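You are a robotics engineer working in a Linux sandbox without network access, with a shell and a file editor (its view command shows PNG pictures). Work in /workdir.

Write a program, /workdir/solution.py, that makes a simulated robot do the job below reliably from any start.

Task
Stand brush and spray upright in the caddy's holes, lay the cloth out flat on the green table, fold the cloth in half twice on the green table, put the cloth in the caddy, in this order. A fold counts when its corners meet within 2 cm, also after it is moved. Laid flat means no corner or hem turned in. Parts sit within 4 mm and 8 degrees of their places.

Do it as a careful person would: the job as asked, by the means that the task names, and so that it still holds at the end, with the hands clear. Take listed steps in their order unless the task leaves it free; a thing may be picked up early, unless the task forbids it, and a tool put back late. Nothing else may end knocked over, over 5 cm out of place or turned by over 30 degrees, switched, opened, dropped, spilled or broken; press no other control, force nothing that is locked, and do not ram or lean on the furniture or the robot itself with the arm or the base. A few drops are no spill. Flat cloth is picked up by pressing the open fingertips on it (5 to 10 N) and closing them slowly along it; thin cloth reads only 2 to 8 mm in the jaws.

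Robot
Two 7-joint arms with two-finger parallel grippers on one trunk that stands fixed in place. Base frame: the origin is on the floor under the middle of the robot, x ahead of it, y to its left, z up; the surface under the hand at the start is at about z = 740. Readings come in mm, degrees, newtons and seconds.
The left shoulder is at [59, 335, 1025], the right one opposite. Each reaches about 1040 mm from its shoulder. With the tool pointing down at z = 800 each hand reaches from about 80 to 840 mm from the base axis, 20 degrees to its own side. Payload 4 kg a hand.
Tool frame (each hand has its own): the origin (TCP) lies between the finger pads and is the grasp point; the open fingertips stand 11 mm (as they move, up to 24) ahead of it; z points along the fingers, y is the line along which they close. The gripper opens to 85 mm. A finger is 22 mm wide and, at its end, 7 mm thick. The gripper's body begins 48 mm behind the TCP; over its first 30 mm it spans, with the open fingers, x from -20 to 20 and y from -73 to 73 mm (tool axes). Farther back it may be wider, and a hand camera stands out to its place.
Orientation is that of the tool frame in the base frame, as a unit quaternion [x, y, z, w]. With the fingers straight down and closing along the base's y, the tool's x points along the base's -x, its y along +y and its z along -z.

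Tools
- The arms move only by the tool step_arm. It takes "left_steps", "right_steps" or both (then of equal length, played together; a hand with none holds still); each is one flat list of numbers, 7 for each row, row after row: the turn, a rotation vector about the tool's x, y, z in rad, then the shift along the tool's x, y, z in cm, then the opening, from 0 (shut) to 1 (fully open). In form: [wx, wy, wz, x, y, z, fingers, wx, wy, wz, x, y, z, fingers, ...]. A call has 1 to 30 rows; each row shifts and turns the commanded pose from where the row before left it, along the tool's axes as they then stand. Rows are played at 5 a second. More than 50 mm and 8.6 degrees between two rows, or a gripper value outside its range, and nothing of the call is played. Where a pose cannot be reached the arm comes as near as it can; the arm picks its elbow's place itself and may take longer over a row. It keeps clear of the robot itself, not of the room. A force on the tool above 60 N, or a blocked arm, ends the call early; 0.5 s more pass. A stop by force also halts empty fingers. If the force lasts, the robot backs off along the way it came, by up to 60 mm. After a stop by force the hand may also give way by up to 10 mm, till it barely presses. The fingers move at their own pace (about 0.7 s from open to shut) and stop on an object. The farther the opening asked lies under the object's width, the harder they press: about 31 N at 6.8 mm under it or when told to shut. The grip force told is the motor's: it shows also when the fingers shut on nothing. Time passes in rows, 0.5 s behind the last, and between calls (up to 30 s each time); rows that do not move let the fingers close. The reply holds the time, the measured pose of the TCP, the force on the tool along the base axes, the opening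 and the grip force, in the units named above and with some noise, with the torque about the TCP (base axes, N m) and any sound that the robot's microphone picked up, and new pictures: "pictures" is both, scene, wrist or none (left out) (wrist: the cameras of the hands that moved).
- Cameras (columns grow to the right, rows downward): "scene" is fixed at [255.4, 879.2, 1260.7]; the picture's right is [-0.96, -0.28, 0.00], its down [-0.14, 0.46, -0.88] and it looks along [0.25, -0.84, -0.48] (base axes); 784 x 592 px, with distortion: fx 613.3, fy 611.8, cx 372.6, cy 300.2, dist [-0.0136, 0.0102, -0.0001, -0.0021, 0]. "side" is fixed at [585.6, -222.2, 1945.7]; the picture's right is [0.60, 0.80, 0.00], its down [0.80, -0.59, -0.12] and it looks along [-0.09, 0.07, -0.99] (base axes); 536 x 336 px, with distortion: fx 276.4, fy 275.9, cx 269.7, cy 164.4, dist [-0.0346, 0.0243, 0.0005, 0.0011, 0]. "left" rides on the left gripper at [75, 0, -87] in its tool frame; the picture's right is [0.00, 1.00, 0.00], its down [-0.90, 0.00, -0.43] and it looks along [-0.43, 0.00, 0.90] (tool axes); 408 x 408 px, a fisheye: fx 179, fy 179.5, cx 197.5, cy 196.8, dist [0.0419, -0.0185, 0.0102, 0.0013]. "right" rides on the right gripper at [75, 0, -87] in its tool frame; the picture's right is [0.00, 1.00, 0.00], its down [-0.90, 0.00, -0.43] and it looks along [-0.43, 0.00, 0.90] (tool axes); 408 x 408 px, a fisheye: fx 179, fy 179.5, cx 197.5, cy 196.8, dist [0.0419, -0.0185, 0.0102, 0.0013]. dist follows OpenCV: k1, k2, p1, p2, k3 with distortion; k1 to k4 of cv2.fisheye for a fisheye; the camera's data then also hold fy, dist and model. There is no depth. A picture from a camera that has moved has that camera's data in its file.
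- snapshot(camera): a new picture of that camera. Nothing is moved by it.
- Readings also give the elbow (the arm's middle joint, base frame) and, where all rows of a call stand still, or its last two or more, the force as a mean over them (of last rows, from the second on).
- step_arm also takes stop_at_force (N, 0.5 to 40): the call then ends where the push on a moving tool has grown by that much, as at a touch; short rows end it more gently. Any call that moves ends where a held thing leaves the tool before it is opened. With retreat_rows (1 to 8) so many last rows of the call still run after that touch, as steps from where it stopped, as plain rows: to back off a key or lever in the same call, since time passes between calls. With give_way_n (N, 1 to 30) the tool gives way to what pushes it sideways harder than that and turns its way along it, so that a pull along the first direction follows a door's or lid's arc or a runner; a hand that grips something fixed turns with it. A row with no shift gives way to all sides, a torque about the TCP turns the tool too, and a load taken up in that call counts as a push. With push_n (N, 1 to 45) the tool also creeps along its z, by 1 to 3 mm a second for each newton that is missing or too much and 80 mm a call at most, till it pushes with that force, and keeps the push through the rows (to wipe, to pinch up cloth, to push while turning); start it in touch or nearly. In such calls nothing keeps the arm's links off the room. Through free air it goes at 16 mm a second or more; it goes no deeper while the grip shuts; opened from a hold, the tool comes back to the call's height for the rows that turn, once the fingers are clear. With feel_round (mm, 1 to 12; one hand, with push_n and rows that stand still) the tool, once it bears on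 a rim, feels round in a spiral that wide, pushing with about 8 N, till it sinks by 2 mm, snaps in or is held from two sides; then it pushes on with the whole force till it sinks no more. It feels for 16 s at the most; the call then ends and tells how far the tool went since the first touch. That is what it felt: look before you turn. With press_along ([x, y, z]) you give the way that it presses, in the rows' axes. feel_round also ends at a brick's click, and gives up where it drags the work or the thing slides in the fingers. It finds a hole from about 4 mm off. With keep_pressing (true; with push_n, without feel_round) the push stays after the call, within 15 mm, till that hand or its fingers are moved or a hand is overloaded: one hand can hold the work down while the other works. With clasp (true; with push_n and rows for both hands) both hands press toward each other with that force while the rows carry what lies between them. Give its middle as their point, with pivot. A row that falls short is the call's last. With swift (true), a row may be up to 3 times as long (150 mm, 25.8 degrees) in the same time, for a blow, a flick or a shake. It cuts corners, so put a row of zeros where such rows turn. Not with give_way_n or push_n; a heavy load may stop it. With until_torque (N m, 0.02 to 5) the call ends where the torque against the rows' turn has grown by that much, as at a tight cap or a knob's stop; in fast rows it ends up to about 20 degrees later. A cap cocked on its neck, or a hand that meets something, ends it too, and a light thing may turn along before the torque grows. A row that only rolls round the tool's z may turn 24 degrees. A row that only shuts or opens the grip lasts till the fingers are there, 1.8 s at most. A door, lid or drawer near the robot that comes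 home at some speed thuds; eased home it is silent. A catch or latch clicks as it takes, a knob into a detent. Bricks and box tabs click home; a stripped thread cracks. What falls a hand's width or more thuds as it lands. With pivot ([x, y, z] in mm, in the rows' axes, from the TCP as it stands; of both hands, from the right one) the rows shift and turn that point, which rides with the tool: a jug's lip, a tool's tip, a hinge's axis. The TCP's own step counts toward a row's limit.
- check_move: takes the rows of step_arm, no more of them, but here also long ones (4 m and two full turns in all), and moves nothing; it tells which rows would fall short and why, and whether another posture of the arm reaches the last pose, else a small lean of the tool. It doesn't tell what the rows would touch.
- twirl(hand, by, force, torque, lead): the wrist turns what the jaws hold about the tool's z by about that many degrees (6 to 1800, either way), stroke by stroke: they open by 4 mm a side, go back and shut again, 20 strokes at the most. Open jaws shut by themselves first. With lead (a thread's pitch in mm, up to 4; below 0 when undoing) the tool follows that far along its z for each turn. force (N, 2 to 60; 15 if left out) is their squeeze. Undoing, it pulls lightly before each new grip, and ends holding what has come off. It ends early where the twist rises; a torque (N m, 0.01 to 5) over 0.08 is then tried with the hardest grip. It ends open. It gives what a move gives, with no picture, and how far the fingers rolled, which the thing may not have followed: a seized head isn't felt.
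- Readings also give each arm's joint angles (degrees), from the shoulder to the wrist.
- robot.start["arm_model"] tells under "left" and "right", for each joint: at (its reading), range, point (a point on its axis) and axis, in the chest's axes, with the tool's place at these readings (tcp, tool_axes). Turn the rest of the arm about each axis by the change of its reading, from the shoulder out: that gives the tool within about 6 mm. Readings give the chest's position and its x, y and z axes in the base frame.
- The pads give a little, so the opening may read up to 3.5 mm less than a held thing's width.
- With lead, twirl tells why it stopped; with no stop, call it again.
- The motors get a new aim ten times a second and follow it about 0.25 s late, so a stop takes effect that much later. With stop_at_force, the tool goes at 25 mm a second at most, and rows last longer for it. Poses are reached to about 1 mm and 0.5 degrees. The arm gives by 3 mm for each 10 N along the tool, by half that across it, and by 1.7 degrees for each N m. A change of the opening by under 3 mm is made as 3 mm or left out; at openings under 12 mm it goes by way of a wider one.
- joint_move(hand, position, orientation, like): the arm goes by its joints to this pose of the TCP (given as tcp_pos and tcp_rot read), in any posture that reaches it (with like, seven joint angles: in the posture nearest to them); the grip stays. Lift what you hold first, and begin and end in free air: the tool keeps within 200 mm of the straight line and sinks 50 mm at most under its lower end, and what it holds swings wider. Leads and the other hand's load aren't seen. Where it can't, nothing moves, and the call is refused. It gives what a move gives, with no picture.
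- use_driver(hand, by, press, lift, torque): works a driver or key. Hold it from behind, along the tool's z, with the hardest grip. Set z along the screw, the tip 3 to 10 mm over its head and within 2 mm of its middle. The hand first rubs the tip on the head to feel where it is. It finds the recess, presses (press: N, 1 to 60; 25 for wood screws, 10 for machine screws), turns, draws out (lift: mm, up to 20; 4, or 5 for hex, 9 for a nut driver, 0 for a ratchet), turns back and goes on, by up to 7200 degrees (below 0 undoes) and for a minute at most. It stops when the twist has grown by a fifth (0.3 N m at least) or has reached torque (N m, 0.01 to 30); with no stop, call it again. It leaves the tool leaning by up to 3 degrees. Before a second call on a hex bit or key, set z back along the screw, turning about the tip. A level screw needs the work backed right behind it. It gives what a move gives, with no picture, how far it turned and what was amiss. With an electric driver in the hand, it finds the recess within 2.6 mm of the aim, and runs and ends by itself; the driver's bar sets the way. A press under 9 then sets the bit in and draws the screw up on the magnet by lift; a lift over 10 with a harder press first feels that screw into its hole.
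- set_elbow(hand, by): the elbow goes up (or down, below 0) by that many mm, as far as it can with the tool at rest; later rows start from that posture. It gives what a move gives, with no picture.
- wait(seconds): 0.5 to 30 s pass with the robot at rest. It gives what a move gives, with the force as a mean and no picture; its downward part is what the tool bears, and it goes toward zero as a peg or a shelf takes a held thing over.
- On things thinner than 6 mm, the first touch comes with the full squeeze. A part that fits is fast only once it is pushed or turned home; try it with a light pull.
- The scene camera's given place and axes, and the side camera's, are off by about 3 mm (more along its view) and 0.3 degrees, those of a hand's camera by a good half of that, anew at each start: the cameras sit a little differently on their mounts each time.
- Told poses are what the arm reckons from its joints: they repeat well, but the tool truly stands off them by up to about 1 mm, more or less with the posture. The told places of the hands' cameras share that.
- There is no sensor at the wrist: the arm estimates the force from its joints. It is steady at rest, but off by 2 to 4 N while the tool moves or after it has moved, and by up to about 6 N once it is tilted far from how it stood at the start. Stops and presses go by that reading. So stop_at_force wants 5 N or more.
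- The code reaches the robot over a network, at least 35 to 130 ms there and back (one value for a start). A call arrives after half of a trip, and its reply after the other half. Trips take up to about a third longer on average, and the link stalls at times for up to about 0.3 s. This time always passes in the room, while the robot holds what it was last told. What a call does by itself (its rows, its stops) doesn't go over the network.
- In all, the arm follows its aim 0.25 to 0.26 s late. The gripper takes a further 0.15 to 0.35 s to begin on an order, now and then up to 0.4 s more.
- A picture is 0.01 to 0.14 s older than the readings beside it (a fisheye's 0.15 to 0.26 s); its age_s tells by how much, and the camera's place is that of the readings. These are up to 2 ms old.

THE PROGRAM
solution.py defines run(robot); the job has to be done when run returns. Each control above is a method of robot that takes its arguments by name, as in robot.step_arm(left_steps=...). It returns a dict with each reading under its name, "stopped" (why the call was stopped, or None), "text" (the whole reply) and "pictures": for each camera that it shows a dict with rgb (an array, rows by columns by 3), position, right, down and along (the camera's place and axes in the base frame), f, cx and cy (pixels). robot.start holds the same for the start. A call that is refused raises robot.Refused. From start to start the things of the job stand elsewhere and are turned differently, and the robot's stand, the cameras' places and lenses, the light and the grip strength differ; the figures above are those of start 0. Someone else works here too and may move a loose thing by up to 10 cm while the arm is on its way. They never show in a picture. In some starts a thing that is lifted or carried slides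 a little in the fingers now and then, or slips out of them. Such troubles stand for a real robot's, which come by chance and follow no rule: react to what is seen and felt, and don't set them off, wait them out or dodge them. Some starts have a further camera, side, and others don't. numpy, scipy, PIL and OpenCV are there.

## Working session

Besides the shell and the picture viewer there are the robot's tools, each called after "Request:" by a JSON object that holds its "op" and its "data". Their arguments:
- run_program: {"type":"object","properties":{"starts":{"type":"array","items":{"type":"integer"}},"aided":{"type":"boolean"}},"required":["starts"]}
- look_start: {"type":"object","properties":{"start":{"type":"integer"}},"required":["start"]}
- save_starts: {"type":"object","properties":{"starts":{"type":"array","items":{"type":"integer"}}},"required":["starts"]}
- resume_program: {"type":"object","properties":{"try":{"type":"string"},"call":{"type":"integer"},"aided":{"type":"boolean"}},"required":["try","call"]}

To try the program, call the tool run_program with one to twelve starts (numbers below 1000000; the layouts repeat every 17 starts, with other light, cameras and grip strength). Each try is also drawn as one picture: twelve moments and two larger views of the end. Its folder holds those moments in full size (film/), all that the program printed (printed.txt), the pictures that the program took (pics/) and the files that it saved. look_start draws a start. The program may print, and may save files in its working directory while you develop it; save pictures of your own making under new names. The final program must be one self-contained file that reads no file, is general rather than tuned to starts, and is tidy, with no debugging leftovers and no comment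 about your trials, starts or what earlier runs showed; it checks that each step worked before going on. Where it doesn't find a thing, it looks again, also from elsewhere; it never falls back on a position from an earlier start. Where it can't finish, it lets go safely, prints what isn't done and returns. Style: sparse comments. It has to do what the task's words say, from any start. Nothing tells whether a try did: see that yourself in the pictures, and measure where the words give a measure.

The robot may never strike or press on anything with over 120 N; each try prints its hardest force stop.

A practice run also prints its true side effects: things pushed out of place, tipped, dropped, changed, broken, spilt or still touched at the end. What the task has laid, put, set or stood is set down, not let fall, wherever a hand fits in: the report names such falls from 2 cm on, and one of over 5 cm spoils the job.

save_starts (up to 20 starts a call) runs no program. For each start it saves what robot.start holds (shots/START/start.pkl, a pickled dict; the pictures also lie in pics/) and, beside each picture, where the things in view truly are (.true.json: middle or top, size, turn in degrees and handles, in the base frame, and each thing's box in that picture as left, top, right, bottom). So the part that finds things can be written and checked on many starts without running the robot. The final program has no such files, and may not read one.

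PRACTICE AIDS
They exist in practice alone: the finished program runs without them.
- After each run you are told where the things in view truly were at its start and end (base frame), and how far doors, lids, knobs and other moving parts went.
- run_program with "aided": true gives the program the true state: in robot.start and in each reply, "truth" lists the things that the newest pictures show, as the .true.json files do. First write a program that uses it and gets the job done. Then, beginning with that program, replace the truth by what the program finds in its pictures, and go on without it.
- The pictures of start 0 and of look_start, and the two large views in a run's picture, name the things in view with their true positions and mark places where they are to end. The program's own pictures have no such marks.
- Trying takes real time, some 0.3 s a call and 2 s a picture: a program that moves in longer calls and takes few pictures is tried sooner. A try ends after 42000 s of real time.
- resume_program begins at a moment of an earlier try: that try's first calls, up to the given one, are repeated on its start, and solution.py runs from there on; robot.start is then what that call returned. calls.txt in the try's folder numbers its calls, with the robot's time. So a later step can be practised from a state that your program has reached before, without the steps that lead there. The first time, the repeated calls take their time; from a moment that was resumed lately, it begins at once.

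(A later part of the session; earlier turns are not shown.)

```bash
cd /workdir/dev; sed -n 330,500p cloth.py; cd ..; cat b3.py seq.py; cat /tmp/d1.py; cat dev/offline.py
```

```text
        found = []
        for end, out, hold, inset, slack in lines:
            beyond = max((k for k in range(0, int(min(slack, 90)) + 1, 2) if self.free_for_finger(end + out * k)), default=0)
            hopeless = self.wiped_in_vain(end, out, slack) or (not 18 < slack < 40 and self.wiped_in_vain(end, -out, slack))
            if slack > (28 if turned_in else 13) and beyond > slack / 2 and self.free_for_finger(hold) and not hopeless:
                worth = slack + 12 * out @ self.last_held + norm(end - s.centre) / 5
                found.append((worth, hold, end - out * inset, end + out * beyond, slack))
        return max(found, key=lambda x: x[0], default=[0])[1:]

    def smooth(self, hold, start, end, slack):
        """One hand holds the cloth down while the other's fingertips wipe outward over the hem."""
        out, holes = unit(end - start), [self.caddy.hole(side) for side in (1, -1)]
        self.strokes += ((end, out, slack),)
        h = "left" if heading(start) > heading(hold) else "right"
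        spots = {h: start, other(h): hold}
        yaws = {k: pick_yaw(k, xy, heading(out) + 90, now=self.a[k][0], shun=holes) for k, xy in spots.items()}

        def at(height):
            return {k: tip_to(k, P(xy, TOP + height), yaws[k], 0) for k, xy in spots.items()}
        self.move(*self.rise(HANDS, 90), at(110), at(24), {**at(6), "speed": 100})
        if all(norm(self.tip(k) - P(xy, TOP + 6)) < 10 for k, xy in spots.items()):
            self.move({other(h): to(), "rows": 3}, push_n=15, keep_pressing=True)
            self.move({h: to(), "rows": 3}, {h: tip_to(h, P(end, TOP + 6), yaws[h])}, push_n=6, speed=80)
        self.move({h: to(self.p[h] + UP * 20)}, *self.rise(HANDS, 70), {k: to(w=40) for k in HANDS})


class Folding(ClothHands):
    """The left hand takes several layers at once by their faces, where they stand out over the table's left edge."""
    OVERHANG = 27
    edge = None

    def ease(self):
        """The longer the work has taken, the more millimetres are let pass."""
        return max(0, self.last["time"] - 700) / 120

    def take_bearings(self, s, h="left"):
        """The same view with the hand turned round tells how far its pictures are off; then find the left edge closely."""
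        if s.centre[1] > -100:
            turned = self.view(h, s.centre, yaw=0)
            error = (turned.centre - s.centre) / 2 if turned.whole else vec(0, 0)
            log("   camera", -error, "true", s.quad()[0].mean(0) - np.mean(self.robot.cloth["own_corners"], 0)[:2] if self.robot.cloth else "")  #D
            self.camera_error = self.R[h].T @ P(error * (norm(error) < 8), 0)
        near = vec(430, self.left)
        self.move({h: self.camera_over(h, near, 240, 160)}, REST)
        self.edge = vec(near[0], left_edge(self.true_look(h), near))
        log("   edge %.1f" % (self.edge[1] - T(self.robot, "green table")["top"][1] - 440))  #D

    def middle_grips(self, s, ends):
        d = unit(ends[0] - ends[1])
        return {h: self.grip_at(h, s.rim(p, -OUT[h] * d) - OUT[h] * d * 13, heading(d), then=(self.comb_place(h), wrap(90 - heading(d))))
                for h, p in zip(HANDS, ends)}

    def curls(self, s):
        """For each corner the way out and its height: raised, it seems farther out in a low, slanting view."""
        found = []
        for yaw in (0, 180):
            low = self.view("left", s.centre, 140, yaw, lean=30)
            found += [(out, low.outreach(s, out)) for out in s.diagonals() if low.area and out @ toward(yaw) > 0]
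            note(self, "slant", low)  #D
        tc = np.array(self.robot.cloth["own_corners"]) if self.robot.cloth else np.zeros((4, 3))  #D
        log("   raised?", *["%d:%.1f/%.1f" % (heading(d), z, tc[np.argmax(tc[:, :2] @ d), 2] - 741) for d, z in found])  #D
        self.move(*self.rise(HANDS, 200))
        self.raise_elbows()
        return found

    def halve(self, s):
        """Pinch both ends of a middle line, lift the cloth till it hangs doubled and lay it down so."""
        curls = self.curls(s)

        def risk(ends):
            """The far left corner comes to lie on top, where a curl matters most; the far right one undermost."""
            left = unit(ends[0] - ends[1])
            shares = [(0.42 if out @ perp(left) > 0 else 1.0 if out @ left > 0 else 0.15) * max(1.5, height) for out, height in curls]
            return norm(shares) - 0.3 * left[1]
        lines = [ends for ends in s.middle_lines() if ends[0][1] > ends[1][1] - SIDE / 2 and risk(ends) < 5.5 + self.ease()]
        grips = next((g for g in (self.middle_grips(s, ends) for ends in sorted(lines, key=risk)) if all(g.values())), None)
        note(self, "halve", s, grips.values() if grips else [])  #D
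        if not grips:
            return self.open_out(s)
        log("   line %d" % heading(grips["left"][0] - grips["right"][0]))  #D
        if self.pinch(grips, 0, s):
            edge = Edge(self)
            self.move(*edge.lift(vec(self.near + 40, self.mid), 175))
            self.draw(edge, self.comb(142, 18) + [(150, 45, 25), (240, 12, 30)], 140)
        return vec(self.near + 180, self.mid)

    def slide(self, s, start, turn, end, pile, h="left"):
        """Press on the cloth with two fingertips and slide it to a place, turning it on the way."""
        if not self.approach({h: (start, vec(90 - turn, 0, 0))}, 50, pile, s):
            return False
        self.move({h: to(self.p[h] - UP * 5.5), "speed": 20})
        self.move({h: to(), "rows": 2}, {h: to(P(end, self.p[h][2]), (90, 0, 0))}, push_n=6, speed=110)
        self.move({h: to(self.p[h] + UP * 50)})
        return True

    def take_faces(self, x, pile, h="left"):
        """Scoop the drooping overhang up with the lower finger and shut the jaws on it."""
        a = leaned(180, toward(270) * 78)

        def at(out, lower, w):
            return {h: jaws(vec(x, self.edge[1] + out - w / 10), lower + w / 2, a, w)}
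        aside = to(P((300, self.caddy.centre[1] - 230), TOP + 330), (INWARD[other(h)], 0, 0), 85)
        self.move({**at(70, 70, 60), other(h): aside}, at(55, -36, 60), {**at(10, -36, 60), "speed": 100})
        self.move(at(9, -20, 46), at(5, -12, 36), at(6, -5, 26), at(7, -2, 18), at(7, -1, 12))
        peek(self, "scooped", h)  #D
        if self.shut([h]) and pile / 2 < self.width(h) < 12:
            return True
        self.move(at(7, -12, 30), {"rows": 2}, at(55, -12, 30), at(55, 100, 30))
        return False

    def take_at_edge(self, s, rim, out, along, pile, h="left"):
        """Slide the cloth till a place on its rim stands out over the edge, and grip that side so far from its near corner.
        Gives the outline there; where the grip fails, the cloth is drawn back onto the table."""
        if not self.slide(s, rim - out * (self.OVERHANG + 20), wrap(90 - heading(out)), self.edge - (0, 20), pile):
            return None
        for tried in (False, True):
            s = self.view(h, self.edge - (0, 90), 330, z=pile)
            note(self, "overhang", s)  #D
            if not s.area:
                return None
            near = s.side(90)[1]
            log("   over %.0f" % (near[1] - self.edge[1]), *["%.0f:%d" % (c[1] - self.edge[1], c[2] - TOP) for c in (self.robot.cloth or {}).get("own_corners", []) if c[1] > self.edge[1] - 40])  #D
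            if not tried and 12 < near[1] - self.edge[1] < 60 and self.take_faces(near[0] + along, pile):
                return s
        back = sum(s.side(270)) / 2 + (0, 45)
        self.slide(s, back, 0, back - (0, 90), pile)

    def quarter(self, s, h="left"):
        """Carry the strip's left end over onto its right end, landing low so that the corners keep their places."""
        far, near = s.side(90)
        length = norm(far + near - sum(s.side(270))) / 2
        note(self, "quarter", s)  #D
        s = self.take_at_edge(s, (near + far) / 2, perp(unit(far - near)), 75, 3)
        if s:
            tip, (to_near, to_far) = self.tip(h)[:2], s.side(270)
            along = unit(to_far - to_near)
            goal = to_near + along * 75
            log("   depth", length - norm(tip - goal))  #D
            goal += perp(along) * (length - norm(tip - goal) + 6)

            def at(share, height, lean):
                return self.held_at(tip + (goal - tip) * share, height, lean, heading(along) * share)
            self.move(at(0.03, 35, 62), at(0.2, 88, 40), at(0.5, 108, 18), at(0.78, 78, 5), at(0.95, 36, -5), speed=130)
            self.move(at(1, 17, -12), speed=80)
            self.move(at(1, 16, -50))
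            peek(self, "down", h)  #D
            self.let_go([h], 16)
        return self.edge - (0, 210)

    @staticmethod
    def held_at(xy, height, lean, yaw=0, h="left"):
        return {h: tip_to(h, P(xy, TOP + height), yaw + 180, lean=toward(yaw - 90) * lean)}

    def stow(self, s, h="left"):
        """Take the packet by its open hem, and lay it into the tray from the right wall on."""
        note(self, "stow", s)  #D
        fold, corner = s.side(180)
        along = unit(fold - corner)
        if not self.take_at_edge(s, corner + along * 70, perp(along), 66, 6):
            return self.edge - (0, 150)
        self.move(*[self.held_at(self.edge - (0, y), *pose) for y, *pose in ((12, 60, 45), (70, 150, 25), (120, 190, 20))], speed=150)
        self.move(self.held_at(self.caddy.at(0, 200), 190, 30))
        peek(self, "hung")  #D
        self.find_caddy([Sight(self.look(other(h)))], again=True)
        path = ((-128, 185, 40), (-126, 160, 40), (-88, 149, 38), (-40, 128, 36), (5, 90, 36), (40, 48, 38), (58, 22, 40))
        if self.holds(h):
            self.move(*[self.held_at(self.caddy.at(-10, left), *pose, self.caddy.yaw) for left, *pose in path], speed=140)
        peek(self, "in", "right")  #D
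        return self.caddy.centre
import sys,re,glob
for f in sorted(glob.glob(f'/workdir/runs/{sys.argv[1]}_start*/log.txt'),key=lambda f:int(f.split('start')[1].split('/')[0])):
    k=f.split('start')[1].split('/')[0]
    if len(sys.argv)>2 and k not in sys.argv[2:]: continue
    out=[]; on=False
    for l in open(f):
        l=l.strip()
        if l.startswith('stage?'):
            on=True
            m=re.match(r'stage\? area (\S+) stray (\S+) skew (\S+) whole (\S+) \[(.*)\] gaps \[(.*)\] open (\S+)',l)
            a=float(m.group(1)); g=[round(float(x)) for x in m.group(6).split()]
            out.append('\n A%.2f'%a+('' if a<0.2 else ' st%.0f'%float(m.group(2)))+(' sk%.0f'%float(m.group(3)) if float(m.group(3))>18 and a>0.9 else '')+(' %s'%[round(float(x)) for x in m.group(5).split()] if 0.23<a<0.6 else '')+(' gaps%s'%(g if g[-1]<90 else g[:2]) if g[1]<45 and a>0.2 else '')+('' if m.group(4)=='True' else ' NOTWHOLE'))
        elif not on: continue
        elif l.startswith('slack'):
            a,b=re.findall(r'\[(.*?)\]',l); a=a.replace(',','').split(); b=[int(x) for x in b.split(',')]
            out.append(','.join(a[:3])+'|'+','.join(a[3:])+(' B%d'%max(b) if max(b)>5 else ''))
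        elif l.startswith('=='):
            p=l.split(); out.append(f"{p[1]}{p[2]}" + (f"#{p[3][5:]}" if p[2] not in('hang','hung','wipe') else ''))
        elif l.startswith('#'):
            m=re.search(r'j\[[^\]]*\] ([a-zA-Z].*)$',l)
            if "'like'" in l: out.append('JM')
            if m:
                t=m.group(1)
                if 'stops so far' in t[:14] or 'goes on pressing' in t or 'keeps pressing' in t: continue
                out.append('' if 'changed by as much' in t else '!'+l.split()[0]+('LOST' if 'left the tool' in t else ' '+re.sub(r'approached as far as the arm can|hand out of reach|\(1 is at[^)]*\)','',t)[:80]))
        elif l.startswith(('area','grips','closeup','span','peek h')): pass
        elif l.startswith('tip'): out.append('' if '[' in l else 'NOTIP')
        elif l.startswith('pinched'): out.append('w'+'/'.join(l.split()[1:]))
        elif l.startswith('peek'):
            import numpy as np, json
            c=np.array(json.loads(re.search(r'\[\[.*\]\]',l).group(0))); g=sorted(round(float(np.linalg.norm(c[i]-c[j]))) for i in range(4) for j in range(i))
            out.append('<%s %d>'%(''.join(re.match(r'peek (\D+)',l).group(1).split())[:5],g[-1]))
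        elif l.startswith('taut'): out.append('t%.0f'%float(l.split()[1]))
        else: out.append(l.replace('stroke ','')[:90])
    print('##',k,' '.join(x for x in out if x).replace(' \n','\n'))
import cv2,glob,numpy as np,re,sys,os
ims=[]
for d in sys.argv[1:]:
    fs=[f for f in sorted(glob.glob(f'/workdir/runs/{d}/*.png')) if re.search('wipe|relay|first|end0|halve|flip',os.path.basename(f))]
    for f in fs[(0 if 'resume' in d or 'from' in d else 1):]:
        im=cv2.imread(f); b=im.astype(int); m=(b[...,0]-b[...,1]>30)
        ys,xs=np.nonzero(m); cy,cx=int(np.median(ys)),int(np.median(xs))
        im=cv2.copyMakeBorder(im,250,250,250,250,0)[cy+40:cy+460,cx+40:cx+460]
        im=cv2.resize(im,(270,270),interpolation=cv2.INTER_AREA); cv2.putText(im,d[-3:]+' '+os.path.basename(f)[:-4],(3,15),0,0.5,(0,0,0),1); ims.append(im)
while len(ims)%7: ims.append(ims[0]*0)
cv2.imwrite('/tmp/m.png',np.vstack([np.hstack(ims[i:i+7]) for i in range(0,len(ims),7)]))
exec(open('/workdir/dev/offline.py').read())
d='/workdir/runs/051_start134/pics/'
inside=lambda xy:184<xy[0]<888 and -438<xy[1]<450
for n in (6,14,18):
    S=[Sight(loadcam(d+'%03d_%s.png'%(n+i,c))) for i,c in enumerate(('right','left','scene'))]
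    for s in S:
        u,v=s.cam.project(vec(623,-337,848)).round().astype(int)
        f=cv2.GaussianBlur(s.cam.rgb,(0,0),0.7)
        if 0<=v<s.cam.h: print(n,'px',u,v,f[v,u],[np.round(x,3) for x in tints(f[v,u])],'gain',s.gain['brown'][v,u],'spots',[p.round() for p in s.spots('brown',843) if inside(p)][:5],'share',share_seen([s],BRUSH.solids(vec(623,-337,740))),s.match(BRUSH.solids(vec(623,-337,740))))
    print(BRUSH.find(S,inside), SPRAY.find(S,inside))
rows=[]
for n in (6,14,18):
    S=[Sight(loadcam(d+'%03d_%s.png'%(n+i,c))) for i,c in enumerate(('right','left','scene'))]
    x,v=BRUSH.refit(S,(623,-337)); print(x,v,[np.round(s.match(BRUSH.solids(P(x,TOP))),0) for s in S])
    x1,v=BRUSH.refit(S[:1],(623,-337)); print('  alone',x1,v,[np.round(s.match(BRUSH.solids(P(x1,TOP))),0) for s in S[:1]])
    row=[]
    for s in (S[0],S[2]):
        u,v=s.cam.project(vec(623,-337,800)).round().astype(int); r=20 if s.cam.fish else 40
        cut=lambda a:a[v-r:v+r,u-r:u+r]
        big=lambda a:cv2.resize(np.clip(a,0,255).astype(np.uint8),(280,280),interpolation=cv2.INTER_NEAREST)
        im=big(cut(s.cam.rgb)[...,::-1]); 
        for pts,c in BRUSH.solids(P(x,TOP)):
            cv2.polylines(im,[cv2.convexHull(((s.cam.project(pts)-(u-r,v-r)+0.5)*140/r).astype(np.int32))],True,(0,0,255),1)
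        row+=[im]+[cv2.cvtColor(big(128+127*cut(s.gain[k])),cv2.COLOR_GRAY2BGR) for k in('brown','black')]
    rows.append(np.hstack(row))
cv2.imwrite('/tmp/m.png',np.vstack(rows))
import json,glob,sys,os,pickle
for f in ('base','motion','geom','shape','see'): exec(open(f'/workdir/dev/{f}.py').read())
np.set_printoptions(precision=1, suppress=True, linewidth=200)
def loadcam(png):
    d=json.load(open(png[:-4]+'.json')); d['rgb']=cv2.imread(png)[...,::-1]; return Cam(d)
def truth(s):
    T={}
    for f in glob.glob(f'/workdir/shots/{s}/pics/*.true.json'):
        for t in json.load(open(f))['things']:
            if 'centre' in t or t['name']!='caddy': T[t['name']]=t
    return T
def pic_of(d,call):
    snaps=[int(l.split()[0]) for l in open(d+'/calls.txt') if l.strip().endswith('snapshot')]
    pics=[p for p in sorted(glob.glob(d+'/pics/*.png'),key=lambda p:int(os.path.basename(p).split('_')[0])) if not os.path.basename(p).startswith('000')]
    return pics[snaps.index(call)]
import re
def surveys(d,tags='first|end\\d|relay-?1|wipe|halve|quarter|stow'):
    """(number, tag, cam, box, true corners, open) of each survey in a run folder"""
    L=open(d+'/log.txt').read()
    e=[int(x) for x in re.search(r'table \((.*?)\)',L).group(1).split(',')]
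    snaps=[int(l.split()[0]) for l in open(d+'/calls.txt') if l.strip().endswith('snapshot')]
    pics=[p for p in sorted(glob.glob(d+'/pics/*.png'),key=lambda p:int(os.path.basename(p).split('_')[0])) if not os.path.basename(p).startswith('000')]
    for m in re.finditer(r'== (\d+) (%s) call=(\d+) .*true (\[.*\]\]) top (\S+) open (\S+)'%tags,L):
        k=max(i for i,x in enumerate(snaps) if x<=int(m.group(3)))
        yield m.group(1),m.group(2),pics[k-1],(e[0]-40,e[1],e[2],e[3]+40),np.array(eval(m.group(4)),float),float(m.group(6))
```

```bash
cd /workdir; cut -c1-230 runs/051_start136/log.txt | sed -n 1,125p; cat runs/051_start136/printed.txt
```

```text
  #1 t=1.2 {'hand': 'left', 'by': 200} | l [497.1, 220.3, 1013.2] F[0.4, -0.3, 0.2] w85.1 g0.0 j[-4, 24, -27, 86, 11, 73, 156] left hand out of reach, approached as far as the arm can: row 1
  #2 t=5.6  | l [498.5, 169.9, 1069.9] F[-0.5, -1.4, -0.7] w85.1 g0.0 j[20, 22, 0, 75, 0, 83, 18] | r [425.6, -398.5, 1103.4] F[-0.9, 0.0, 1.9] w85.1 g0.1 j[-21, 9, -13, 87, 2, 85, -124]
  #3 t=9.9  | l [500.4, 124.9, 1120.6] F[0.4, 0.5, -1.2] w85.1 g0.2 j[39, 25, 26, 63, -10, 95, -107] | r [530.1, -245.2, 1122.3] F[0.6, 1.2, 0.4] w85.1 g0.0 j[-4, 25, -25, 63, 10, 94, -108]
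table (184, 880, -486, 398) caddy [ 346.5 -333. ] -0.38 {1: np.float64(11.5), -1: np.float64(16.0)} true [535.0, -40.0, 740.0] [370.0, -330.0, 757.0]
== 01 brush call=6 t=9.9 real=25 true [[493, 81, 741], [446, 158, 741], [357, 249, 741], [337, 211, 741]] top 796.0 open 0.23
  #7 t=13.1  | r [617.8, -362.3, 909.9] F[0.3, 0.7, 2.3] w85.1 g0.0 j[-14, 42, -20, 73, 15, 67, -97]
   hover brush [ 617.4 -362.7] -> [ 624.4 -363.9] true ([624.0, -362.0, 797.0], 0)
  #9 t=14.5  | r [624.2, -364.0, 890.0] F[3.1, 0.7, 2.6] w52.4 g0.0 j[-15, 44, -21, 73, 16, 66, -98]
  #10 t=17.8 {'stop_at_force': 9} | r [624.5, -364.1, 820.2] F[1.7, 0.2, 1.5] w52.1 g0.1 j[-14, 49, -19, 78, 17, 56, -99]
   at grip [ 624.4 -363.9] -> [ 624.1 -363. ] 0.82 true ([624.0, -362.0, 797.0], 0)
  #12 t=19.9  | r [624.5, -364.1, 820.1] F[1.8, 0.2, 1.5] w27.7 g37.3 j[-14, 49, -19, 78, 17, 56, -99]
   gripped [ 624.5 -364.1  820.1] -> [ 624.2 -363.1  740. ] true ([624.0, -362.0, 798.0], 0)
  #14 t=22.8  | r [479.8, -237.9, 867.9] F[0.7, 0.5, 0.3] w27.7 g37.4 j[-3, 31, -22, 104, 15, 48, -117]
   slip [-0.8 -2.5] 0.92 ([480.0, -236.0, 845.0], 0)
   hole [ 479.3 -293.9] -> [ 477.7 -292. ] 12.50 0.38 true [ 477.5 -290. ] ([480.0, -236.0, 845.0], 0)
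  #16 t=24.6  | r [478.7, -292.0, 868.2] F[1.0, 1.5, 2.2] w27.7 g38.0 j[-10, 30, -21, 106, 14, 47, -109]
  #17 t=27.2 {'stop_at_force': 6} | r [478.3, -292.0, 824.1] F[0.8, -0.2, 4.1] w27.7 g37.8 j[-9, 34, -20, 108, 18, 40, -112] stopped in row 2 (right hand): the force on the tool changed by as much as was asked; the commanded pose 
   seat height -0.00 at [0.  0.4]
  #18 t=31.2  | r [478.2, -292.1, 920.3] F[2.3, 1.2, 1.1] w85.1 g0.0 j[-11, 25, -22, 102, 12, 56, -107]
   in hole? brush 0.61 ([478.0, -290.0, 801.0], 0)
== 02 spray call=19 t=31.2 real=92 true [[493, 81, 741], [446, 158, 741], [357, 249, 741], [337, 211, 741]] top 796.0 open 0.23
  #20 t=37.2  | r [599.3, -178.8, 910.3] F[1.2, -1.1, 4.2] w85.1 g0.1 j[-12, 55, -62, 72, 47, 80, 44]
   hover spray [ 599.8 -179. ] -> [ 602.7 -171.1] true ([603.0, -174.0, 796.0], 0)
  #22 t=38.6  | r [602.3, -170.9, 890.3] F[0.7, 2.7, 1.7] w61.9 g0.0 j[-11, 56, -60, 73, 48, 77, 42]
  #23 t=42.4 {'stop_at_force': 9} | r [603.3, -170.7, 806.6] F[-0.2, 0.4, 2.4] w61.9 g0.2 j[-10, 62, -57, 77, 53, 68, 39]
   at grip [ 602.7 -171.1] -> [ 603.1 -171.3] 0.59 true ([603.0, -174.0, 796.0], 0)
  #25 t=44.9  | r [603.2, -170.7, 806.8] F[-0.2, 0.3, 2.5] w33.8 g36.7 j[-10, 62, -57, 77, 53, 68, 39]
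   gripped [ 603.2 -170.7  806.8] -> [ 602.7 -171.3  740. ] true ([603.0, -174.0, 796.0], 0)
  #27 t=47.1  | r [548.2, -320.8, 855.0] F[0.1, 0.6, 0.9] w23.2 g0.0 j[-34, 53, -64, 93, 51, 67, 48] stopped in row 8 (right hand): the held thing left the tool; the commanded pose is now the measured one
  #28 t=53.4  | l [500.0, 125.3, 1122.8] F[0.4, -1.5, -0.6] w85.1 g0.1 j[39, 25, 26, 62, -10, 95, -107] | r [530.0, -245.9, 1123.7] F[1.4, -0.4, 2.3] w85.1 g0.0 j[-6, 25, -28, 63, 11, 94, -109]
== 03 spray call=31 t=53.4 real=147 true [[493, 81, 741], [446, 158, 741], [357, 249, 741], [337, 211, 741]] top 796.0 open 0.23
  #32 t=56.2  | r [539.9, -352.0, 910.1] F[1.9, 2.1, 0.7] w85.1 g0.1 j[-34, 35, -30, 94, -4, 54, -92]
   hover spray [ 540.6 -351.2  256.2] -> [ 544.4 -350.3  250.6] true ([544.0, -350.0, 757.0], 90)
  #34 t=57.6  | r [539.4, -363.8, 798.5] F[-1.2, 0.8, 4.1] w60.4 g0.1 j[-34, 45, -26, 102, -3, 35, -92]
  #35 t=59.1 {'stop_at_force': 9} | r [540.6, -363.9, 788.1] F[-0.7, 0.9, 3.0] w60.4 g1.1 j[-33, 46, -26, 101, -3, 34, -92] stopped in row 1 (right hand): the force on the tool changed by as much as was asked; the commanded pose n
  #36 t=61.0  | r [540.6, -362.5, 792.8] F[-0.6, 2.0, 10.0] w25.5 g1.4 j[-33, 46, -26, 101, -3, 35, -92]
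  #37 t=63.8  | l [500.0, 124.8, 1123.0] F[1.0, -1.5, -0.5] w85.1 g0.0 j[39, 25, 26, 62, -10, 95, -107] | r [526.4, -245.1, 1118.1] F[-0.1, 0.2, 1.6] w85.1 g0.2 j[-7, 25, -30, 65, 12, 93, -110]
== 04 spray call=40 t=63.8 real=178 true [[493, 81, 741], [446, 158, 741], [357, 249, 741], [337, 211, 741]] top 796.0 open 0.23
  #41 t=66.7  | r [538.6, -350.1, 910.1] F[0.0, 0.6, 0.6] w85.1 g0.1 j[-34, 35, -30, 93, -4, 55, -90]
   hover spray [ 540.  -350.4  258.8] -> [ 543.2 -350.6  254.4] true ([544.0, -350.0, 757.0], 90)
  #43 t=68.1  | r [540.3, -364.6, 799.4] F[0.8, 0.5, 3.2] w60.4 g0.1 j[-34, 45, -27, 100, -2, 38, -89]
  #44 t=69.3 {'stop_at_force': 9} | r [540.0, -364.9, 793.8] F[1.9, 1.4, 1.5] w60.4 g0.1 j[-34, 46, -26, 100, -2, 37, -89] stopped in row 1 (right hand): the force on the tool changed by as much as was asked; the commanded pose no
  #45 t=71.3  | r [541.7, -364.9, 798.3] F[-0.1, 1.4, 8.2] w25.5 g0.0 j[-34, 45, -26, 100, -2, 38, -89]
  #46 t=74.0  | l [500.0, 125.0, 1123.0] F[1.0, 0.7, -0.3] w85.1 g0.0 j[39, 25, 26, 62, -10, 95, -107] | r [528.0, -245.0, 1118.6] F[0.2, 1.5, 1.0] w85.1 g0.0 j[-6, 25, -29, 64, 12, 93, -109]
== 05 spray call=49 t=74.0 real=206 true [[493, 81, 741], [446, 158, 741], [357, 249, 741], [337, 211, 741]] top 796.0 open 0.23
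  #50 t=81.1  | r [539.4, -313.4, 910.4] F[1.0, 1.7, 1.9] w85.1 g0.1 j[-23, 46, -65, 97, 63, 78, 54]
   hover spray [ 540.2 -312.8  113.8] -> [ 542.  -313.3  111.2] true ([555.0, -350.0, 757.0], 90)
  #52 t=82.5  | r [539.2, -297.0, 813.1] F[-1.5, -0.4, 30.0] w60.4 g0.8 j[-18, 55, -58, 102, 72, 71, 41]
  #53 t=83.6 {'stop_at_force': 9} | r [539.1, -297.5, 813.7] F[-0.2, 1.8, 5.9] w60.4 g0.1 j[-17, 55, -58, 101, 71, 71, 42] stopped in row 1 (right hand): the force on the tool changed by as much as was asked; the commanded pose no
  #54 t=85.5  | r [537.7, -299.1, 813.6] F[0.5, 0.0, 5.5] w33.8 g34.5 j[-18, 55, -58, 102, 71, 71, 41]
  #55 t=89.2  | l [301.2, 420.2, 1099.8] F[-0.1, -0.2, -0.5] w85.1 g0.0 j[27, -12, 38, 104, 7, 85, -80] | r [537.3, -299.2, 978.8] F[0.2, 3.1, -0.8] w34.6 g34.9 j[-22, 42, -68, 90, 57, 86, 58]
  #56 t=94.5  | r [589.3, -84.5, 866.0] F[0.4, 2.0, 3.4] w33.1 g29.9 j[11, 54, -18, 135, -2, -78, 15]
  #57 t=97.6 {'stop_at_force': 6} | r [589.7, -84.7, 803.5] F[-0.6, 1.5, 1.5] w33.1 g30.8 j[12, 66, -15, 132, 1, -86, 15]
  #58 t=101.4  | r [539.1, -108.3, 970.1] F[0.6, 1.3, 0.5] w85.1 g0.2 j[-14, 45, -56, 144, -18, -71, 40]
  #59 t=107.1  | l [499.0, 126.2, 1123.6] F[1.3, -1.0, -1.1] w85.1 g0.1 j[39, 24, 25, 62, -10, 95, -107] | r [530.2, -245.2, 1123.7] F[0.9, 1.9, 1.1] w85.1 g0.0 j[-19, 32, -60, 62, -152, -98, 59]
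== 06 spray call=62 t=107.1 real=304 true [[493, 81, 741], [446, 158, 741], [357, 249, 741], [337, 211, 741]] top 796.0 open 0.23
  #63 t=109.8  | r [592.2, -354.1, 909.5] F[2.6, 3.0, 0.1] w85.1 g0.0 j[-42, 54, -61, 77, -153, -70, 76]
   hover spray [ 592.5 -353.5  268.8] -> [ 596.  -352.3  265.6] true ([596.0, -352.0, 757.0], 90)
  #65 t=111.1  | r [595.0, -367.2, 799.5] F[2.4, 0.6, 2.3] w60.4 g0.0 j[-42, 62, -55, 83, -148, -56, 74]
  #66 t=112.8 {'stop_at_force': 9} | r [594.9, -365.5, 769.2] F[1.9, 0.5, 2.8] w60.4 g0.1 j[-42, 65, -53, 84, -146, -53, 74]
  #67 t=114.8  | r [594.7, -365.6, 769.2] F[1.4, 1.1, 2.3] w33.4 g38.9 j[-42, 64, -53, 84, -146, -53, 73]
  #68 t=118.1  | l [300.3, 419.9, 1099.1] F[0.3, -1.8, 1.1] w85.1 g0.1 j[28, -12, 38, 105, 7, 84, -80] | r [593.7, -366.5, 980.1] F[0.1, 0.5, 0.9] w33.4 g37.6 j[-43, 49, -63, 71, -156, -77, 74]
  #69 t=123.7  | r [629.6, -64.1, 864.9] F[0.3, 1.3, 1.0] w33.4 g37.9 j[-11, 70, -53, 126, -8, -73, 52]
  #70 t=125.9 {'stop_at_force': 6} | r [629.8, -64.7, 836.5] F[-1.5, 1.0, 2.0] w33.4 g37.8 j[-11, 75, -51, 125, -4, -75, 52] stopped in row 2 (right hand): the force on the tool changed by as much as was asked; the commanded pose 
  #71 t=129.2  | r [578.3, -88.9, 970.6] F[-0.1, 2.5, 1.7] w84.7 g0.1 j[-18, 53, -65, 136, -22, -69, 51]
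  #72 t=134.1  | l [498.8, 124.7, 1124.3] F[1.1, 0.4, -0.6] w85.1 g0.0 j[38, 24, 24, 62, -10, 95, -107] | r [530.8, -244.4, 1122.7] F[1.8, 0.4, 0.3] w84.7 g0.0 j[-20, 34, -62, 62, -150, -99, 58]
== 07 spray call=75 t=134.1 real=383 true [[493, 81, 741], [446, 158, 741], [357, 249, 741], [337, 211, 741]] top 796.0 open 0.23
  #76 t=137.2  | r [678.9, -139.1, 910.4] F[-0.8, 0.6, 1.6] w84.7 g0.0 j[-4, 70, -64, 32, -142, -96, 96]
   hover spray [ 678.4 -139.1  302.5] -> [ 681.4 -137.4  300. ] true ([681.0, -138.0, 757.0], 90)
  #78 t=138.4  | r [687.8, -150.1, 799.6] F[0.1, 0.0, 3.8] w60.0 g0.1 j[-7, 78, -63, 39, -139, -85, 94]
  #79 t=140.2 {'stop_at_force': 9} | r [689.2, -150.0, 769.2] F[1.1, 0.5, 2.1] w60.0 g0.1 j[-7, 80, -62, 40, -138, -82, 95]
  #80 t=142.6  | r [689.3, -149.9, 769.4] F[1.2, 0.3, 2.2] w33.8 g37.8 j[-7, 80, -62, 40, -138, -82, 95]
  #81 t=144.4  | l [498.7, 124.8, 1124.4] F[0.1, -0.1, 0.6] w85.1 g0.0 j[38, 24, 24, 62, -10, 95, -107] | r [688.1, -149.7, 971.7] F[0.0, 1.0, 0.6] w24.7 g0.0 j[1, 68, -64, 18, -142, -106, 98] heard: thud stopped in row 5 (right h
  #82 t=149.6  | r [628.3, -63.7, 865.3] F[-0.5, 2.6, 0.1] w25.5 g0.1 j[-10, 69, -52, 126, -8, -73, 50]
  #83 t=152.7  | r [576.9, -88.5, 970.9] F[0.1, 0.3, 1.0] w85.1 g0.1 j[-17, 51, -62, 136, -21, -68, 49]
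TROUBLE the spray does not stand in its hole
  #84 t=156.6  | l [399.4, 329.8, 1040.0] F[-0.1, -1.7, 0.2] w85.1 g0.1 j[22, 5, 25, 103, -2, 73, -57] | r [401.7, -330.8, 1038.8] F[2.2, -0.3, 3.0] w85.1 g0.0 j[-61, 30, -91, 100, -150, -81, 85]
end real 439.57 t 156.60 done 1
Stopped, as the spray does not stand in its hole. Not done: stand the spray in the caddy; lay the cloth out flat; fold the cloth in half; fold the cloth a second time; put the cloth in the caddy.
```

```bash
cd /workdir; grep -h "at grip" runs/04[5-9]*/log.txt runs/05*/log.txt | sed -E 's/.*\] ([0-9.]+) true.*/\1/' | sort -n | head -8 | tr '\n' ' '; echo; grep -h "   slip" runs/04[5-9]*/log.txt runs/05*/log.txt | sed -E 's/.*\] ([-0-9.]+) \(.*/\1/' | sort -n | head -12 | tr '\n' ' '; echo;  grep -h "in hole" runs/04[5-9]*/log.txt runs/05*/log.txt | awk '{print $4}' | sort -n | head -12 | tr '\n' ' '; echo; grep -l "left the tool" runs/0*/log.txt | wc -l; for f in runs/0[2-5]*/log.txt; do n=$(grep -cE "^== .. (brush|spray)" $f); [ $n -gt 2 ] && echo $f $n; done
```

```text
0.59 0.60 0.61 0.61 0.62 0.62 0.62 0.64 
0.63 0.64 0.65 0.65 0.65 0.66 0.68 0.68 0.68 0.68 0.69 0.70 
-0.97 0.27 0.35 0.35 0.35 0.35 0.35 0.36 0.38 0.39 0.39 0.39 
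35
runs/028_start45/log.txt 3
runs/030_start55/log.txt 3
runs/030_start63/log.txt 4
runs/031_start70/log.txt 4
runs/031_start72/log.txt 3
runs/049_start105/log.txt 3
runs/050_start127/log.txt 3
runs/051_start136/log.txt 7
```

```bash
cd /workdir; python3 b3.py 051 133 135 131; python3 seq.py 051_start133 051_start135
```

```text
## 131 
 A0.19 03first#39 weak 5.6:8 w4.5:35 04hang 05hang t345 06tentA#65 07hang t349 08tentB#78 w0.0:27 09hang t341 10tentA#95 weak 3.5:8 w2.8:30 t265
 A0.73 st31 65,76,129|5,4,5 B38 11relay1#108 w3.5:35/2.1:35 JM
 A0.77 st20 111,60,44|-1,4,4 12relay-1#121 w2.4:34/2.4:35
 A0.78 st19 93,62,62|3,4,-2 13relay-1#132 w3.8:34/2.8:34
 A0.68 st17 125,96,78|10,5,1 14wipe 125@-178
 A0.75 st21 101,68,71|6,2,-1 B7 15relay1#150 w8.4:17/2.4:34
 A0.77 st16 96,63,64|2,5,-1 16wipe 96@3
 A0.92 st20 sk28 40,12,19|5,4,3 B6 17wipe 40@2
 A0.92 st18 sk31 46,13,15|6,2,7 B17 18first#175 w2.4:35 19hang t373 20tentB#192 w2.4:35 t270
 A0.74 st16 60,63,90|6,22,16 B9 21wipe 90@-3
 A0.80 st17 59,55,56|3,9,-1 B7 22wipe 59@0
 A0.82 st12 56,45,48|9,11,1 B17 23wipe 48@1
 A0.83 st11 57,43,40|9,10,0 B17 24wipe 40@0
 A0.83 st12 58,43,41|10,10,1 B17 25wipe 43@0
 A0.83 st12 57,43,40|9,10,1 B17 26first#239 w2.1:34 27hang t343 28tentA#256 weak 5.6:7 w3.5:34 t222
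 A0.46 st150 [32, 44, 410, 424] 29first#269 w2.4:34 30hang t349 31tentB#286 w2.1:34 t269
 A0.73 st11 53,80,113|6,7,-4 32relay-1#298 weak 2.8:4 w2.4:34/3.5:10
 A0.81 st7 67,60,41|3,4,4 33wipe 67@177
 A0.94 st5 3,12,24|3,4,6 34wipe 24@176
 A0.97 st4 4,8,3|2,3,4 camera [2.4 4.2] true [4.3 3.8] edge 0.5
 A0.96 st4 5,9,4|3,5,6 35slant#333 36slant#335 raised? -48:9.4/10.0 41:1.6/3.0 -138:0.3/1.0 131:0.0/0.0 !#337 left , : row 1 37halve#337 line 86 w2.4:35/2.4:34
 A0.50 st2 [156, 157, 318, 319] gaps[6, 9] 38quarter#349 39overhang#358 over 26 20:-5 22:2 <scoop 317> w2.4:34 depth 17.96 <down 17>
 A0.25 st3 [154, 156, 159, 162] gaps[3, 6, 6, 7, 10, 13] 40stow#371 41overhang#380 over 29 20:6 16:-11 24:-1 23:1 <scoop 17> w3.8:34 <in 22> JM
 A0.24 st3 [154, 155, 158, 160] gaps[4, 7, 8, 9, 12, 15] 42end4#396 in hole? brush 0.43 ([479.0, -289.0, 801.0], 0) in hole? spray 0.61 ([478.0, -370.0, 800.0], 0) end real 6792.35 t 878.00 done 6
## 133 
 A0.20 03first#48 w9.9:36 04hang 05hang t356 06tentA#74 w2.0:37 t242
 A0.71 st31 24,52,68|50,45,59 B14 07wipe 68@5
 A0.82 st40 16,31,23|34,21,47 B24 08wipe 47@85
 A0.89 st18 16,20,12|33,12,22 B25 09relay1#100 w2.4:36/2.4:36
 A0.90 st14 55,18,23|23,10,6 B26 10relay1#111 w2.4:36/2.4:36
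 A0.86 st16 29,36,47|36,9,4 B25 11wipe 47@3
 A0.91 st14 sk20 26,13,18|36,9,2 B24 12wipe 36@-91
 A0.92 st15 17,14,12|37,11,5 B23 13wipe 37@87
 A0.92 st16 sk29 19,14,33|14,8,5 B23 14wipe 33@-1
 A0.92 st13 14,12,39|15,9,9 B21 15wipe 39@179
 A0.93 st18 sk24 17,12,37|12,4,9 B27 16first#157 w2.4:37 17hang t365 18tentB#174 19hang t359 20tentA#186 w2.0:36 t240
 A0.77 st19 34,24,13|70,34,35 B8 21wipe 70@91
 A0.78 st20 36,25,18|77,27,27 B8 22relay1#205 w2.4:36/8.5:31
 A0.85 st13 23,40,70|20,10,-4 B26 23wipe 70@0
 A0.86 st18 24,36,48|15,12,7 B25 24wipe 48@-1
 A0.90 st16 17,15,39|19,17,8 B23 25relay1#231 w2.4:37/6.5:29
 A0.83 st14 31,49,60|24,14,13 B25 26relay1#242 w2.4:36/2.7:36
 A0.78 st14 72,65,60|30,7,6 B25 27relay1#253 weak 7.5:8 w4.1:36/3.7:36
 A0.62 st15 128,112,115|38,9,9 B27 28first#265 weak 6.5:9 w4.8:37 29hang t335 30tentB#283 w2.0:37 t251
 A0.71 st15 68,76,120|39,17,12 B27 31wipe 120@-7
 A0.73 st15 65,68,97|43,21,2 B25 32wipe 97@-6
 A0.73 st14 66,69,93|47,22,3 B25 33relay1#309 w2.7:36/4.1:36
 A0.66 st16 96,94,105|38,18,7 B25 34relay1#320 w3.1:36/3.7:37 JM
 A0.64 st14 112,102,106|36,15,8 B26 35relay1#333 weak 7.5:9 4.8:3 w4.4:36/3.7:37
 A0.61 st14 137,106,110|34,17,8 B26 36first#345 w2.4:36 37hang t316 38tentA#362 w2.0:36 t233
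 A0.73 st13 27,37,59|83,37,39 B7 39wipe 83@-98
 A0.74 st14 26,35,57|78,37,39 B8 40wipe 57@4
 A0.81 st24 20,15,41|78,27,19 B9 41end0#388 TROUBLE cap end real 7558.08 t 910.10 done 2
## 135 
 A0.18 03first#36 weak 3.2:8 w2.8:27 04hang 05hang t345 06tentA#61 w2.0:27 t250
 A0.76 st40 13,26,38|70,45,23 B10 07wipe 70@-92
 A0.77 st44 12,29,40|71,46,21 B8 08relay1#80 weak 2.8:6 w2.4:27/8.8:27
 A0.81 st14 53,52,59|6,11,-1 09wipe 59@0
 A0.94 st14 sk20 13,7,16|11,8,22 B24 10relay-1#99 w8.8:28/2.4:27
 A0.80 st14 48,59,80|5,3,24 B25 11wipe 80@176
 A0.94 st14 sk20 19,10,25|4,6,22 B24 12relay-1#117 w9.7:22/2.4:28
 A0.81 st14 50,55,85|3,2,12 B23 13wipe 85@178
 A0.94 st14 21,11,28|4,5,17 B24 14relay-1#135 w9.7:24/2.4:27
 A0.81 st14 47,54,78|3,3,20 B24 15wipe 78@177
 A0.94 st14 sk21 18,11,23|3,5,21 B24 16first#153 w2.4:27 17hang t371 18tentB#170 weak 2.4:9 w2.0:27 t252
 A0.67 st11 92,67,55|46,50,31 19relay1#183 w9.9:25/4.1:28
 A0.78 st16 57,60,71|9,6,2 B8 20wipe 71@-17
 A0.80 st14 52,47,69|13,12,8 B9 21relay-1#201 w8.4:27/2.8:27
 A0.91 st11 sk38 29,15,23|10,9,2 B10 22wipe 29@175
 A0.94 st9 sk20 8,9,22|8,11,4 23wipe 22@177
 A0.95 st8 sk22 10,7,8|7,10,4 camera [-0.7  0.7] true [0.6 2.9] edge -0.2
 A0.94 st8 sk23 13,7,9|9,10,5 24wipe 13@176
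 A0.96 st7 sk20 3,5,8|8,9,4 25slant#242 26slant#244 raised? -47:-1.6/0.0 42:14.2/15.0 -137:2.0/2.0 132:0.4/0.0 27halve#245 line 177 w2.4:27/2.4:28
 A0.49 st3 [153, 156, 312, 318] gaps[9, 11] 28quarter#257 29overhang#266 over 23 18:8 26:-4 <scoop 320> w2.8:27 depth 17.79 <down 23>
 A0.24 st3 [155, 156, 157, 159] gaps[5, 6, 6, 6, 9, 12] 30stow#278 31overhang#287 over 28 21:-4 26:1 26:9 20:-7 <scoop 16> weak 4.8:7 w4.1:27 <in 32>
 A0.24 st2 [150, 156, 156, 162] gaps[7, 7, 8, 8, 13, 15] 32end4#302 in hole? brush 0.58 ([528.0, -340.0, 801.0], 0) in hole? spray 0.69 ([528.0, -419.0, 800.0], 0) end real 4779.57 t 668.00 done 6
```

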